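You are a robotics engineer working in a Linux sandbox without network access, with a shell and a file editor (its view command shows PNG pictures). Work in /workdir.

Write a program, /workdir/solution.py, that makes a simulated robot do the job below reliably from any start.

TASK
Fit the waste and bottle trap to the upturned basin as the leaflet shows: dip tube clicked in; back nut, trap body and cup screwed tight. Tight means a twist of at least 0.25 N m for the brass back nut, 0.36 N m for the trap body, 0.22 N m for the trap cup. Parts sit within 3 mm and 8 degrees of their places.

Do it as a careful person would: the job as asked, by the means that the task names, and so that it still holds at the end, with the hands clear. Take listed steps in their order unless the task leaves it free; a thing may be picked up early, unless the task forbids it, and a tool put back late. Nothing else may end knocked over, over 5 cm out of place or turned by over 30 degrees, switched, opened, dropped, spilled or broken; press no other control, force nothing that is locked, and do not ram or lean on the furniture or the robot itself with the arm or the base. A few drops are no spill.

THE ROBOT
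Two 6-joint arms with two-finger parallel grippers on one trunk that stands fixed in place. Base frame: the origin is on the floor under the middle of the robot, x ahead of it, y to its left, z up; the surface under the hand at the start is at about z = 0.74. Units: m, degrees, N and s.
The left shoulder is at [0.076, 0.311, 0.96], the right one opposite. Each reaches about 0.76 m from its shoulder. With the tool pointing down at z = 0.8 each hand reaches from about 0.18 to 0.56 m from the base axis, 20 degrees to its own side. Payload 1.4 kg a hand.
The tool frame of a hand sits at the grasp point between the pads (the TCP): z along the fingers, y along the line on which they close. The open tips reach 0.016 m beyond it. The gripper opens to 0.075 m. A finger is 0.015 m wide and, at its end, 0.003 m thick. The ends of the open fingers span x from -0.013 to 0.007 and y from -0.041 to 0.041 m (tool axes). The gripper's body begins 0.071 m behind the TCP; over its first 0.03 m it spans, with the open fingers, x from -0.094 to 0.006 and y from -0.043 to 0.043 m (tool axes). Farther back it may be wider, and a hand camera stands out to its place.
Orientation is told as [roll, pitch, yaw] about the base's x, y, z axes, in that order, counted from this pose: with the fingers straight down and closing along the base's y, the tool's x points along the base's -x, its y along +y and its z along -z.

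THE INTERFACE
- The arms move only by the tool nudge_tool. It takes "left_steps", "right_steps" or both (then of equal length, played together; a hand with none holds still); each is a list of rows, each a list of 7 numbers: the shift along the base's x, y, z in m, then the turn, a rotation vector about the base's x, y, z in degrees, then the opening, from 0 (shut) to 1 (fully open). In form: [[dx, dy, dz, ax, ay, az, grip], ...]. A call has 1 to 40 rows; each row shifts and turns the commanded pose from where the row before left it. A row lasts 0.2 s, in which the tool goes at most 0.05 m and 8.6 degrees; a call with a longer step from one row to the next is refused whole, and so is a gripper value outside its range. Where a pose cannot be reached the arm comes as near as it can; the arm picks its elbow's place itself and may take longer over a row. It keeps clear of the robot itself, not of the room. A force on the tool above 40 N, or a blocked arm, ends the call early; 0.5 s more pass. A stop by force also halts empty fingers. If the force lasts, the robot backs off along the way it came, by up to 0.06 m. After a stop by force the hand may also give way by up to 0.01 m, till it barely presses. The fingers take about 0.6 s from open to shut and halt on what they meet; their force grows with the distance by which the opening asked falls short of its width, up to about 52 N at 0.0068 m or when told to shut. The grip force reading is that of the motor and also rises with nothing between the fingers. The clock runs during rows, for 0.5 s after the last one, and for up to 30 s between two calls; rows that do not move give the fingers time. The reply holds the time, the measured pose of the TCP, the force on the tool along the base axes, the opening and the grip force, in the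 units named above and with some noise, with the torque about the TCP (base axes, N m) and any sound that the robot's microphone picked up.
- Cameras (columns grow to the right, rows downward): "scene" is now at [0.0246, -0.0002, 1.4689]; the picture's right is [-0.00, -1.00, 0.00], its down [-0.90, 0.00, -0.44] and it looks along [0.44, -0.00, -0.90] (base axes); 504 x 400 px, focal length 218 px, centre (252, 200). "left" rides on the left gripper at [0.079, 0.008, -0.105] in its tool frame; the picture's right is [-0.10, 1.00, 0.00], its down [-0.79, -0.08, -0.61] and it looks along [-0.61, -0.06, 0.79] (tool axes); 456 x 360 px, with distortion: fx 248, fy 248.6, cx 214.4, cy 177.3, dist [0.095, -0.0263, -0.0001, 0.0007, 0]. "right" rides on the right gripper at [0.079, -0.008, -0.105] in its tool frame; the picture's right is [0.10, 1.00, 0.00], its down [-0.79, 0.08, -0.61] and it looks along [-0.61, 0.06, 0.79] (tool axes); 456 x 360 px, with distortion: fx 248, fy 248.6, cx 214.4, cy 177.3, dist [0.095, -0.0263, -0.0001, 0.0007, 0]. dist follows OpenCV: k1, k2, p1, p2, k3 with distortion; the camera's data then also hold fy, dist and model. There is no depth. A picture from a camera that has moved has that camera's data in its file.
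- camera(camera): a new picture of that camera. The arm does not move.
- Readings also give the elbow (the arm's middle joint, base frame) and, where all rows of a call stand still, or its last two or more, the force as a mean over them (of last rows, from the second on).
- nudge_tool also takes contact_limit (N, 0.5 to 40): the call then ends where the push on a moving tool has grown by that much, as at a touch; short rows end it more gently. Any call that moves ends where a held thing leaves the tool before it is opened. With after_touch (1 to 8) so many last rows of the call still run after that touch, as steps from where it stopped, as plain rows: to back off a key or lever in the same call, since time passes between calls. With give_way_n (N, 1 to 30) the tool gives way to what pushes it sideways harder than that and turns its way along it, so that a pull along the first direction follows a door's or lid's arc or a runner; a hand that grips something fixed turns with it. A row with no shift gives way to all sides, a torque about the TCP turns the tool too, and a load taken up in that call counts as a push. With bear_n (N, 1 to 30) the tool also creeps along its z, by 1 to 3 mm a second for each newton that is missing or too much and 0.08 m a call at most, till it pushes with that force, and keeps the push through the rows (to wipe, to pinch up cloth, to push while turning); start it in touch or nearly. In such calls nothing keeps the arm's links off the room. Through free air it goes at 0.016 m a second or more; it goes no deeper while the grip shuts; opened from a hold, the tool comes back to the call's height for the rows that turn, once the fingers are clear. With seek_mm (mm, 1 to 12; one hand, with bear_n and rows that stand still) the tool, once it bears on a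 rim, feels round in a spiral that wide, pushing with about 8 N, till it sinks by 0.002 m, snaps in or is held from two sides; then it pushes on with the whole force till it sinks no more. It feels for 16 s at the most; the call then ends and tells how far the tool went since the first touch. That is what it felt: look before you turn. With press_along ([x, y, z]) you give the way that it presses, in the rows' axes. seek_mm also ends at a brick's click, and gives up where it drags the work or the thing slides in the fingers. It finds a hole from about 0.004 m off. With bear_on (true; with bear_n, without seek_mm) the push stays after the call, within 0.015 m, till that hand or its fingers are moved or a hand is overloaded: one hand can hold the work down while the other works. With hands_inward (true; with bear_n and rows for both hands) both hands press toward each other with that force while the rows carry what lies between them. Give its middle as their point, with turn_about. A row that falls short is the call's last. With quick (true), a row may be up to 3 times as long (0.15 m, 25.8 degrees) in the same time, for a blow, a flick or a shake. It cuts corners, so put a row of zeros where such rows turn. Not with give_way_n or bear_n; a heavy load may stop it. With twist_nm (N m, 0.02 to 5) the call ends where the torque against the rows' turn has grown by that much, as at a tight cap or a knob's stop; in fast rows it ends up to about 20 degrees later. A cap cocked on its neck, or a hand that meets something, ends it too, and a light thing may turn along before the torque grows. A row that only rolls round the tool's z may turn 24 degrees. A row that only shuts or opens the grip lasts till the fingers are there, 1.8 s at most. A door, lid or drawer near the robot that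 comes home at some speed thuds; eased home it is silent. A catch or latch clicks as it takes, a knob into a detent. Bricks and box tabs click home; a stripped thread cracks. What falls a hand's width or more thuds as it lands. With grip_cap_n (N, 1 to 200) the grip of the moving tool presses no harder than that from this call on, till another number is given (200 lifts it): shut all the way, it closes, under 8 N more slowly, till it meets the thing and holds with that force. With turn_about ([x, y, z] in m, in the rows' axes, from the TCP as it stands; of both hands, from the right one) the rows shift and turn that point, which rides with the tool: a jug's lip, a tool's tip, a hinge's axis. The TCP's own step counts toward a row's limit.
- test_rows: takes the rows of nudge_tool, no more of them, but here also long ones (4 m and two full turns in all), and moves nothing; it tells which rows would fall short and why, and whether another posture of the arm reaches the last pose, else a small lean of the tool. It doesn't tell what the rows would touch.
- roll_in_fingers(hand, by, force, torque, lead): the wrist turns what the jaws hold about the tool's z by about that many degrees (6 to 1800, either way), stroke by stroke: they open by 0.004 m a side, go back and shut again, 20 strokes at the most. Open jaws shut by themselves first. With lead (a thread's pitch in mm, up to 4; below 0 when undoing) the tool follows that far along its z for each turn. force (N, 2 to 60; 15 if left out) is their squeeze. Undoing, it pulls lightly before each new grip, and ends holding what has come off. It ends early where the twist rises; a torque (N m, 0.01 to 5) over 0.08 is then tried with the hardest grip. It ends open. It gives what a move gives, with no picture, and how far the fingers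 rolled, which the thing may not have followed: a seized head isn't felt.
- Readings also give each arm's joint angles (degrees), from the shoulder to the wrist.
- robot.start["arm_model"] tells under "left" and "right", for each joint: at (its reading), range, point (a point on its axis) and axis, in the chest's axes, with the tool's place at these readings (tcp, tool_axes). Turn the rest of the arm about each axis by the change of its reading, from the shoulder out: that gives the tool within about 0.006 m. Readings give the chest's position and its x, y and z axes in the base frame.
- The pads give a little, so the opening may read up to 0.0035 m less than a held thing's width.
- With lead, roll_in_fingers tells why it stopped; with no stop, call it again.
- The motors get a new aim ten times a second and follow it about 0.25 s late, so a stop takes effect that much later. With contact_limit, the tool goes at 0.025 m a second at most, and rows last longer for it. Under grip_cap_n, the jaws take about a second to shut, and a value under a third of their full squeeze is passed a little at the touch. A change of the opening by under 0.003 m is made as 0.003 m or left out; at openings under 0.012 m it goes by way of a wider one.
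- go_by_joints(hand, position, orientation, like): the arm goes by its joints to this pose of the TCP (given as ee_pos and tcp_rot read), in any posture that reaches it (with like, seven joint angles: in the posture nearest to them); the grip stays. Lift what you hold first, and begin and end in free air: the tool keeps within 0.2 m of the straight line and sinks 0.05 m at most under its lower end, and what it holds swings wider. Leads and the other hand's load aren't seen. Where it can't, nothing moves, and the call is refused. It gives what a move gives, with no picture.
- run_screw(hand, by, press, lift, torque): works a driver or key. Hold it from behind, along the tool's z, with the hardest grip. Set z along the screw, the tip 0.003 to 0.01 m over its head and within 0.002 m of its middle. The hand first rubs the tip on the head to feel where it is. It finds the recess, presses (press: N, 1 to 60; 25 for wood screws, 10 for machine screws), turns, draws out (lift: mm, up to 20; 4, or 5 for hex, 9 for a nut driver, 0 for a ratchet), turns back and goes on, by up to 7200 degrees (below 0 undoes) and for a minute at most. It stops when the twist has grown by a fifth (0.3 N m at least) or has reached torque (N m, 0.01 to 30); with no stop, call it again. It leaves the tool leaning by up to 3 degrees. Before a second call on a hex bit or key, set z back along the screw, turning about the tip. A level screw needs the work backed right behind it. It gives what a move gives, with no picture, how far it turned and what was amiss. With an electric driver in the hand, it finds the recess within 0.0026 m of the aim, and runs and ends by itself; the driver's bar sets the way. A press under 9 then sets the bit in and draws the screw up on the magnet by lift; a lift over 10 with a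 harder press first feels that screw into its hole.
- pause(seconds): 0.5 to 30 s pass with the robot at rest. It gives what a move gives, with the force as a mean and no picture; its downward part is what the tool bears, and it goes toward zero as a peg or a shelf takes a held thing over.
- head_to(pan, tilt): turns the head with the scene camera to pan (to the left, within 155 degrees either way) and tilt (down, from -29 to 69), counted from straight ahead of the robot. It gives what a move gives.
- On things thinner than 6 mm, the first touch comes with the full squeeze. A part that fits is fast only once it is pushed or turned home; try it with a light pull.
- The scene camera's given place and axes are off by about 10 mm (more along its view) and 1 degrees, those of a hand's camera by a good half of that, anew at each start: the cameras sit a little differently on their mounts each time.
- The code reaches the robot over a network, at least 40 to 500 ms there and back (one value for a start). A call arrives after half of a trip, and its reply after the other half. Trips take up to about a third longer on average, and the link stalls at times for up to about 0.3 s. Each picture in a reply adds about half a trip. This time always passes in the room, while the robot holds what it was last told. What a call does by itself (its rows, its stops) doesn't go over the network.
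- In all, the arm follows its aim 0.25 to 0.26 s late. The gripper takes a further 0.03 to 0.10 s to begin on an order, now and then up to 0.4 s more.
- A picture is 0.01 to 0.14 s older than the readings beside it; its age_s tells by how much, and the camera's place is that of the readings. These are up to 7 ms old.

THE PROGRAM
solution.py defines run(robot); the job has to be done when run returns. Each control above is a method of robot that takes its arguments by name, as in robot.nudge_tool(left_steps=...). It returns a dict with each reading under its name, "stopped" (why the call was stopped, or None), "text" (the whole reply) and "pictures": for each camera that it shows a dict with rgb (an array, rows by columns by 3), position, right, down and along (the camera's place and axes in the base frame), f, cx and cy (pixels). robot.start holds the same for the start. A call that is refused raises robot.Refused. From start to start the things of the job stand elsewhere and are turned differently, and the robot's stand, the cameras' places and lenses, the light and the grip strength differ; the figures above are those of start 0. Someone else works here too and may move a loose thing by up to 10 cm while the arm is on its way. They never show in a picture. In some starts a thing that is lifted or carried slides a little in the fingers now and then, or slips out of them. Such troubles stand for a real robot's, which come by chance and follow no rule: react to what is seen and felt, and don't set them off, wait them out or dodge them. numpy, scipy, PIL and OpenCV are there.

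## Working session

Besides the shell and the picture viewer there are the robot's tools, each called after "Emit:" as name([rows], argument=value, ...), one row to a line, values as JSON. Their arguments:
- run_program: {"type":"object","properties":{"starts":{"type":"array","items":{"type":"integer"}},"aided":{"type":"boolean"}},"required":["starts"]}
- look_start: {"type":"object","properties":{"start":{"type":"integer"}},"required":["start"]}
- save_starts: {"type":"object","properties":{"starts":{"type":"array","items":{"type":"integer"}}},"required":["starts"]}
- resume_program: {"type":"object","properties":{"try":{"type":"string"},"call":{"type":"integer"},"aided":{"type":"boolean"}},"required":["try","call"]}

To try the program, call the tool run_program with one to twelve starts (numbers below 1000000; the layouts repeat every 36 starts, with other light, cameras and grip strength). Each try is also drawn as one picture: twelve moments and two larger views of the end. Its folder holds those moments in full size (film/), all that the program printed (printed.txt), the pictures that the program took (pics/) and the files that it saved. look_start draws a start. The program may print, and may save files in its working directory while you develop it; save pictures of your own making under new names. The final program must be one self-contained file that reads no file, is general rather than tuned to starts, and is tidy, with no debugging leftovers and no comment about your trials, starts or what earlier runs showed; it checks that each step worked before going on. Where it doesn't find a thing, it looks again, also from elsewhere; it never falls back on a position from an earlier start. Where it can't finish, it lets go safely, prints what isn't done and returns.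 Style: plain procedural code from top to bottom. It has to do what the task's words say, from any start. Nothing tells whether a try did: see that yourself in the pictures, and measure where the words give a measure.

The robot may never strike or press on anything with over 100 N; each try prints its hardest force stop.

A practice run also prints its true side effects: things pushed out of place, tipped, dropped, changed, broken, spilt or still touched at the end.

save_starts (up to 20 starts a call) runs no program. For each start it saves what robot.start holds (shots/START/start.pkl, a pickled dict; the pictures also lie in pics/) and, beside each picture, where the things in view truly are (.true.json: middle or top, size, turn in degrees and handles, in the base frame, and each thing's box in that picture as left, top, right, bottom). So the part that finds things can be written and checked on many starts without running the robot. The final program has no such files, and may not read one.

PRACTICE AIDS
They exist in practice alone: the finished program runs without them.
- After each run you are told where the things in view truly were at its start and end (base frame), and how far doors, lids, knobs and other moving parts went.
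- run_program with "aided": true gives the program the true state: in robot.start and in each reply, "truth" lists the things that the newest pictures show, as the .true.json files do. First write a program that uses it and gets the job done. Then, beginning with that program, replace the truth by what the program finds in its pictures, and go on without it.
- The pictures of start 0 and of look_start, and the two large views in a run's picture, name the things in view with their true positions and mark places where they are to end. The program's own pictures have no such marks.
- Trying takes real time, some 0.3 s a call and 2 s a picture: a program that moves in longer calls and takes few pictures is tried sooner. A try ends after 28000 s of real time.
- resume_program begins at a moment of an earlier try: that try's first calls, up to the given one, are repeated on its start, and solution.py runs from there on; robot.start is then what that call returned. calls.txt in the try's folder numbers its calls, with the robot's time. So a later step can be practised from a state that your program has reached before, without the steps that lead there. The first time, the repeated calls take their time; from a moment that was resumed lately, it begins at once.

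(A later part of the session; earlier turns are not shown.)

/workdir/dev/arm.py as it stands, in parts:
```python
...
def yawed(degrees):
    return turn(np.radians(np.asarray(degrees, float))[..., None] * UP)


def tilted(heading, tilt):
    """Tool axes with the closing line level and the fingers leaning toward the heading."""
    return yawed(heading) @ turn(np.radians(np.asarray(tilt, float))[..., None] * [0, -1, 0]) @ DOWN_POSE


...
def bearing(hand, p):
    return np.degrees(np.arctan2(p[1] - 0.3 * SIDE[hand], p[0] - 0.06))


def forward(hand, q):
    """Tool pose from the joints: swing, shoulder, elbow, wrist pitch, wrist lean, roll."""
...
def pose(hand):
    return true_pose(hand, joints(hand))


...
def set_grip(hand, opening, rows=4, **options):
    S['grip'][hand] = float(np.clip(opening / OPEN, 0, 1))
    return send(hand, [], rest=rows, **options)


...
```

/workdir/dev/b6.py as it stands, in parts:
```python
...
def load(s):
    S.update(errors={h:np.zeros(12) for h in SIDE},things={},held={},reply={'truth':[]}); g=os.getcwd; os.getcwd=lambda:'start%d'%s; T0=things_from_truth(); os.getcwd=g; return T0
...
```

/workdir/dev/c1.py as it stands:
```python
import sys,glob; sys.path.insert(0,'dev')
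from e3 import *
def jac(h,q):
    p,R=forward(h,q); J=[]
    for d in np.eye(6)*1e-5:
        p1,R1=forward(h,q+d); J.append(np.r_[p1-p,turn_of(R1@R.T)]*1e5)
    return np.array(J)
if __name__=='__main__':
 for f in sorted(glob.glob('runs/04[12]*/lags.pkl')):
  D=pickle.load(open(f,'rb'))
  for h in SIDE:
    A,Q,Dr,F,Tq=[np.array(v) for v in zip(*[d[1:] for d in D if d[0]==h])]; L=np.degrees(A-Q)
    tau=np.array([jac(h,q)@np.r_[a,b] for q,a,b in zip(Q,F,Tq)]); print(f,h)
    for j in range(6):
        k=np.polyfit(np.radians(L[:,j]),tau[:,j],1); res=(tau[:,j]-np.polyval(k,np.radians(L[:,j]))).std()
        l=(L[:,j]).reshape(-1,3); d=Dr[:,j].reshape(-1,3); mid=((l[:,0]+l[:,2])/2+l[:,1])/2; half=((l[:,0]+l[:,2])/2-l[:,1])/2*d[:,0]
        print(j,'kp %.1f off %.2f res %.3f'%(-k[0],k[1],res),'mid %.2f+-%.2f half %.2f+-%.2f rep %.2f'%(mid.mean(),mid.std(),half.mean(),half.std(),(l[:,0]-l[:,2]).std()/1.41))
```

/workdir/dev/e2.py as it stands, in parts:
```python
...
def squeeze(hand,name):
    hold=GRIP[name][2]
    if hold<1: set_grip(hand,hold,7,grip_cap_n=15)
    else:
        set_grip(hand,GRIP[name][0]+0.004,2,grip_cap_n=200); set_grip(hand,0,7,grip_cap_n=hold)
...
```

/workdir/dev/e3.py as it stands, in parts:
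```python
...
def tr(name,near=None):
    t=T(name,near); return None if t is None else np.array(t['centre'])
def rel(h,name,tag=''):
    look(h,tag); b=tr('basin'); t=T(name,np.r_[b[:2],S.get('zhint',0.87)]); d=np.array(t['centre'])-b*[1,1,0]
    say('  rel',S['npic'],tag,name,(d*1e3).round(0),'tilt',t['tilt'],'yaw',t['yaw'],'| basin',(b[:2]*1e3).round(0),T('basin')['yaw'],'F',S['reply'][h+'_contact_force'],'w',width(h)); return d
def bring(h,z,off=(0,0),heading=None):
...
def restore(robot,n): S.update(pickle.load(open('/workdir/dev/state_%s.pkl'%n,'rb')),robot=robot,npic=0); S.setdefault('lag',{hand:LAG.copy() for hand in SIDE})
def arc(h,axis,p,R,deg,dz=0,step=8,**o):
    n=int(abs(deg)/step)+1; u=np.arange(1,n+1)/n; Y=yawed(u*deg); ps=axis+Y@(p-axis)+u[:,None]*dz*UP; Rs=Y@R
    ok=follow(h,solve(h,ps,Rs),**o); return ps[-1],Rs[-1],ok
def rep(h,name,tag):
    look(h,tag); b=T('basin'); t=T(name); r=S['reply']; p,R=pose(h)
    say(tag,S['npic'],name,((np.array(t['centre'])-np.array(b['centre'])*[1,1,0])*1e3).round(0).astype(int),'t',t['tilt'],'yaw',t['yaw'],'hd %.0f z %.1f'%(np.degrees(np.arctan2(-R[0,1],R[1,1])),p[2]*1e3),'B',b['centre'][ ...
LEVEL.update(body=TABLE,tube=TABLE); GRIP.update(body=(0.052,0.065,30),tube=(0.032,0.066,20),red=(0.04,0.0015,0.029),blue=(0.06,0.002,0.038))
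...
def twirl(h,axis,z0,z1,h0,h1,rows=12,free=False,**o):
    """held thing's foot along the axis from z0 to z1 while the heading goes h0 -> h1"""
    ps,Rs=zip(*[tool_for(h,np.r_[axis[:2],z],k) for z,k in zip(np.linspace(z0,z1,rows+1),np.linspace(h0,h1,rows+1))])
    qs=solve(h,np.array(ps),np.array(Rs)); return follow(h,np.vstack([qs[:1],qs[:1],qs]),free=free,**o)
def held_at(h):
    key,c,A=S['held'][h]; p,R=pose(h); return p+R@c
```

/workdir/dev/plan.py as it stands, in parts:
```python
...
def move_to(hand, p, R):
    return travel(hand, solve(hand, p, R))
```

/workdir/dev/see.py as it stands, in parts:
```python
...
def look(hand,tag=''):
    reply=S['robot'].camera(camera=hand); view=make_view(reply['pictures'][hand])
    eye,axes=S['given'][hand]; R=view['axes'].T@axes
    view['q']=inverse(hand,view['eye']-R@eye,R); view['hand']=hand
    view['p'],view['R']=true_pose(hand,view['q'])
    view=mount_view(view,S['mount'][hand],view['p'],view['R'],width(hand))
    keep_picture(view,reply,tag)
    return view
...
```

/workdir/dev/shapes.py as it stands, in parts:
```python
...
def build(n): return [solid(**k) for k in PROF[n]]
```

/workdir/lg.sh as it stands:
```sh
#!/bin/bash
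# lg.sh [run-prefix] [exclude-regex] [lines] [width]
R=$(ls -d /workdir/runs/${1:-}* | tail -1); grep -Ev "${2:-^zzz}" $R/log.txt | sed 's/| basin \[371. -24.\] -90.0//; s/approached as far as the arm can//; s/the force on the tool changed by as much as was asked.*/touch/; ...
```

View /workdir/dev/z.png

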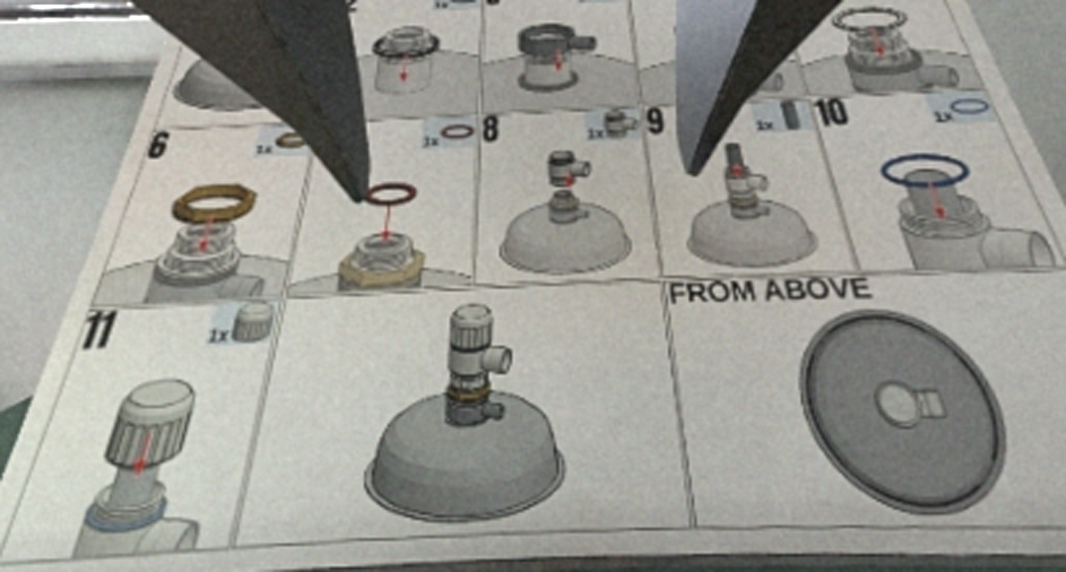

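```bash
cd /workdir
cat > solution.py <<'E'
import sys; sys.path.insert(0,'/workdir/dev')
from e3 import *
def run(robot):
    restore(robot,'cup'); h='right'; key='cup'; hd=bearing(h,S['things']['waste'][0]); ax=held_at(h)+[0,0.002,0]; dz=ax[2]-0.965
    for k in range(3):
        twirl(h,ax,0.955+dz,0.936+dz,hd+50,hd+20,10,free=True); look(h); d=tr(key)-tr('basin'); e=held_at(h)-d; ax[:2]=e[:2]
    S['lag'][h]=LAG.copy(); out=[]
    for off in (4,3,2.5,2,1.5,1,0):
        a=ax+yawed(hd)[:,1]*off/1000
        twirl(h,a,0.945+dz,0.924+dz,hd+50,hd+10,12); q=held_at(h); look(h); d=tr(key)-tr('basin')*[1,1,0]
        twirl(h,a,0.924+dz,0.924+dz,hd+10,hd-30,6); q1=held_at(h)
        twirl(h,a,0.924+dz,0.942+dz,hd-30,hd-30,4); q2=held_at(h)
        say(off,((q-ax*[1,1,0])*1e3@yawed(hd)).round(1),d*1e3,((q1-ax*[1,1,0])*1e3@yawed(hd)).round(1),'pull %.1f'%((q2-q1)[2]*1e3))
        if (q2-q1)[2]<0.003: break
    z=q1[2]; z0=T(key)['centre'][2]
    for k in range(16):
        set_grip(h,OPEN,grip_cap_n=200); twirl(h,ax,z,z,hd-60,hd+60,16); squeeze(h,key)
        ok=twirl(h,ax,z,z-0.002,hd+60,hd-60,38,twist_nm=0.2); z-=0.0008
        if k%3==0 or not ok: rep(h,key,'turned%d'%k)
        if not ok: break
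    set_grip(h,0,5,grip_cap_n=50); p,R=pose(h); out=[]; axis=held_at(h)
    for j in range(12):
        p,R,ok=arc(h,axis,p,R,-3,free=False); look(h); out.append('%.2f/%d/%d/%d'%(S['reply'][h+'_wrist_torque'][2],np.degrees(np.arctan2(-pose(h)[1][0,1],pose(h)[1][1,1])),T(key)['yaw'],T('basin')['yaw']))
    say(*out); rep(h,key,'end')
    set_grip(h,OPEN,grip_cap_n=200); S['held'].pop(h); p,R=pose(h); go(h,p+UP*0.06,R)
    c=np.array([0.56,-0.36,0.84]); S['things']['cup']=(np.r_[ax[:2],0.92],np.eye(3))
    for t in (50,58,66):
        R=tilted(bearing(h,c),t); move_to(h,c,R); set_grip(h,0.03); v=look(h)
        go(h,c*[1,1,0]+UP*0.80,R); go(h,c*[1,1,0]+UP*0.738,R,step=0.004,free=False); p,R1=pose(h); say('tilt',t,np.degrees(np.arccos(-R1[2,2])).round(1),(p*1e3).round(1),S['reply'][h+'_contact_force'],S['reply'][h+'_wrist_torque']); go(h,c,R)
E
```

```text
(no output)
```

Emit:
resume_program(try="043_start35", call=700, aided=true)

```text
start 35: the program ran to its end; ended at 1546 s after 62 calls; force stops 1, the hardest at 42 N; side effects: none; picture: runs/045_start35/film.png
truly, at the start (base frame, m): upturned steel basin middle [0.364, -0.079, 0.806], turned -177.0 degrees; thick rubber washer middle [0.33, 0.306, 0.757], turned -86.0 degrees; grey overflow collar middle [0.258, -0.29, 0.75], turned 87.0 degrees; thick rubber washer middle [0.343, 0.127, 0.757], turned -86.0 degrees; white plastic washer middle [0.336, 0.216, 0.755], turned -86.0 degrees; small red washer middle [0.432, 0.173, 0.755], turned -86.0 degrees; blue sealing ring middle [0.424, 0.273, 0.756], turned -86.0 degrees; brass back nut middle [0.276, -0.501, 0.745], turned -49.0 degrees; trap body middle [0.306, -0.385, 0.766], turned 179.0 degrees; grey dip tube middle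 [0.429, -0.564, 0.756], turned -142.0 degrees; trap cup middle [0.456, -0.352, 0.764], turned -154.0 degrees; washer board middle [0.382, 0.22, 0.747], turned -86.0 degrees
truly, at the end (base frame, m): upturned steel basin middle [0.365, -0.081, 0.806], turned -76.0 degrees; grey overflow collar middle [0.354, -0.077, 0.826], turned 163.0 degrees; brass back nut middle [0.365, -0.081, 0.85], turned 83.0 degrees; trap body middle [0.353, -0.089, 0.895], turned -146.0 degrees; trap cup middle [0.365, -0.081, 0.954], turned -173.0 degrees; pipe set leaflet middle [0.689, -0.72, 0.873], turned -90.0 degrees; thread tape spool middle [0.35, 0.72, 0.748], turned -90.0 degrees; pipe stand middle [0.4, -0.74, 0.753], turned -90.0 degrees
```

```bash
cd /workdir; ./lg.sh 045 'sight' 50 250
```

```text
4 [ -0.    0.4 931.7] [  0.   0. 954.] [  0.4  -0.8 930.6] pull 0.9
   !! t1473 stopped in row 4 (right hand): the torque grew by the amount asked; the commanded pose is now the measured one
turned0 5 cup [  0   0 954] t 0 yaw -138.0 hd 96 z 962.9 B [0.365, -0.081] -76.0 F [0.3, -0.2, 0.4] Tz -0.02 w 0.0594
0.11/93/-140/-76 0.10/90/-143/-76 0.09/87/-146/-76 0.12/83/-149/-76 0.09/81/-152/-76 0.08/78/-155/-76 0.15/74/-158/-76 0.12/72/-161/-76 0.10/68/-164/-76 0.09/66/-167/-76 0.11/63/-170/-76 0.11/60/-173/-76
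end 18 cup [  0   0 954] t 0 yaw -173.0 hd 60 z 962.7 B [0.365, -0.081] -76.0 F [5.1, 3.7, 1.6] Tz 0.11 w 0.059
tilt 50 51.4 [ 565.4 -360.   754.8] [-10.9, 0.7, 11.3] [-0.12, 0.12, -0.01]
tilt 58 57.1 [ 558.8 -360.9  757.6] [-14.1, 2.7, 27.0] [0.34, 4.14, -0.09]
   !! t1544 stopped in row 14 (right hand): the force on the tool passed its limit at 42 N (the readings are from after the stop); the commanded pose is now the measured one
tilt 66 66.2 [ 562.2 -359.2  783.5] [-1.8, 0.7, 5.5] [0.08, 1.44, -0.11]
762 1546.0 s nudge_tool
```

```bash
cd /workdir
cat > dev/c2.py <<'E'
from c1 import *
rows=[]
for f in sorted(glob.glob('runs/041*/lags.pkl')):
  for i,(h,a,q,d,F,Tq) in enumerate(pickle.load(open(f,'rb'))):
    p,R=forward(h,q); c=p-R@ROLL_TO_TCP; rows.append((q,d,np.degrees(a-q),np.hypot(c[0]-0.06,c[1]-0.3*SIDE[h])))
Q,d,L,r=[np.array(v) for v in zip(*rows)]
g1=np.sin(Q[:,1]);g2=np.sin(Q[:,1]+Q[:,2]-FORE_BEND);g3=-np.sin(Q[:,1]+Q[:,2]+Q[:,3]-np.pi);one=g1*0+1; print(r.min(),r.max())
for j in range(6):
  for nm,F in(('1',[one]),('r',[one,r]),('rg',[one,r,g3])):
    F=np.array(F).T; X=np.c_[one,F*d[:,j:j+1]]; k=least_squares(lambda k:X@k-L[:,j],np.zeros(X.shape[1]),loss='soft_l1',f_scale=0.2).x
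    print(j,nm,k.round(2),'%.2f'%(L[:,j]-X@k).std(),end=' | ')
  print()
E
python3 dev/c2.py; python3 - <<'E'
import cv2,numpy as np
ims=[cv2.imread('/workdir/runs/009_start%d/x_head.png'%s) for s in (0,2,5,9)]
cv2.imwrite('/workdir/dev/z.png',np.vstack([np.hstack([i[60:330] for i in ims[:2]]),np.hstack([i[60:330] for i in ims[2:]])]))
E
```

```text
0.19477712706780326 0.5226319059764981
0 1 [0.05 0.42] 0.17 | 0 r [0.05 0.38 0.12] 0.17 | 0 rg [0.05 0.35 0.14 0.04] 0.17 | 
1 1 [-0.22  1.17] 0.36 | 1 r [-0.21 -0.08  3.66] 0.22 | 1 rg [-0.21 -0.07  3.66 -0.  ] 0.22 | 
2 1 [-0.17  0.99] 0.36 | 2 r [-0.17  1.2  -0.65] 0.36 | 2 rg [-0.17  1.07 -0.5   0.23] 0.36 | 
3 1 [-0.05  0.86] 0.32 | 3 r [-0.06  0.97 -0.32] 0.32 | 3 rg [-0.05  0.78 -0.16  0.38] 0.31 | 
4 1 [0.05 0.81] 0.24 | 4 r [0.05 0.65 0.46] 0.23 | 4 rg [0.05 0.65 0.46 0.01] 0.23 | 
5 1 [0.08 0.69] 0.19 | 5 r [ 0.08  0.73 -0.11] 0.19 | 5 rg [ 0.08  0.72 -0.1   0.02] 0.19 | 
```

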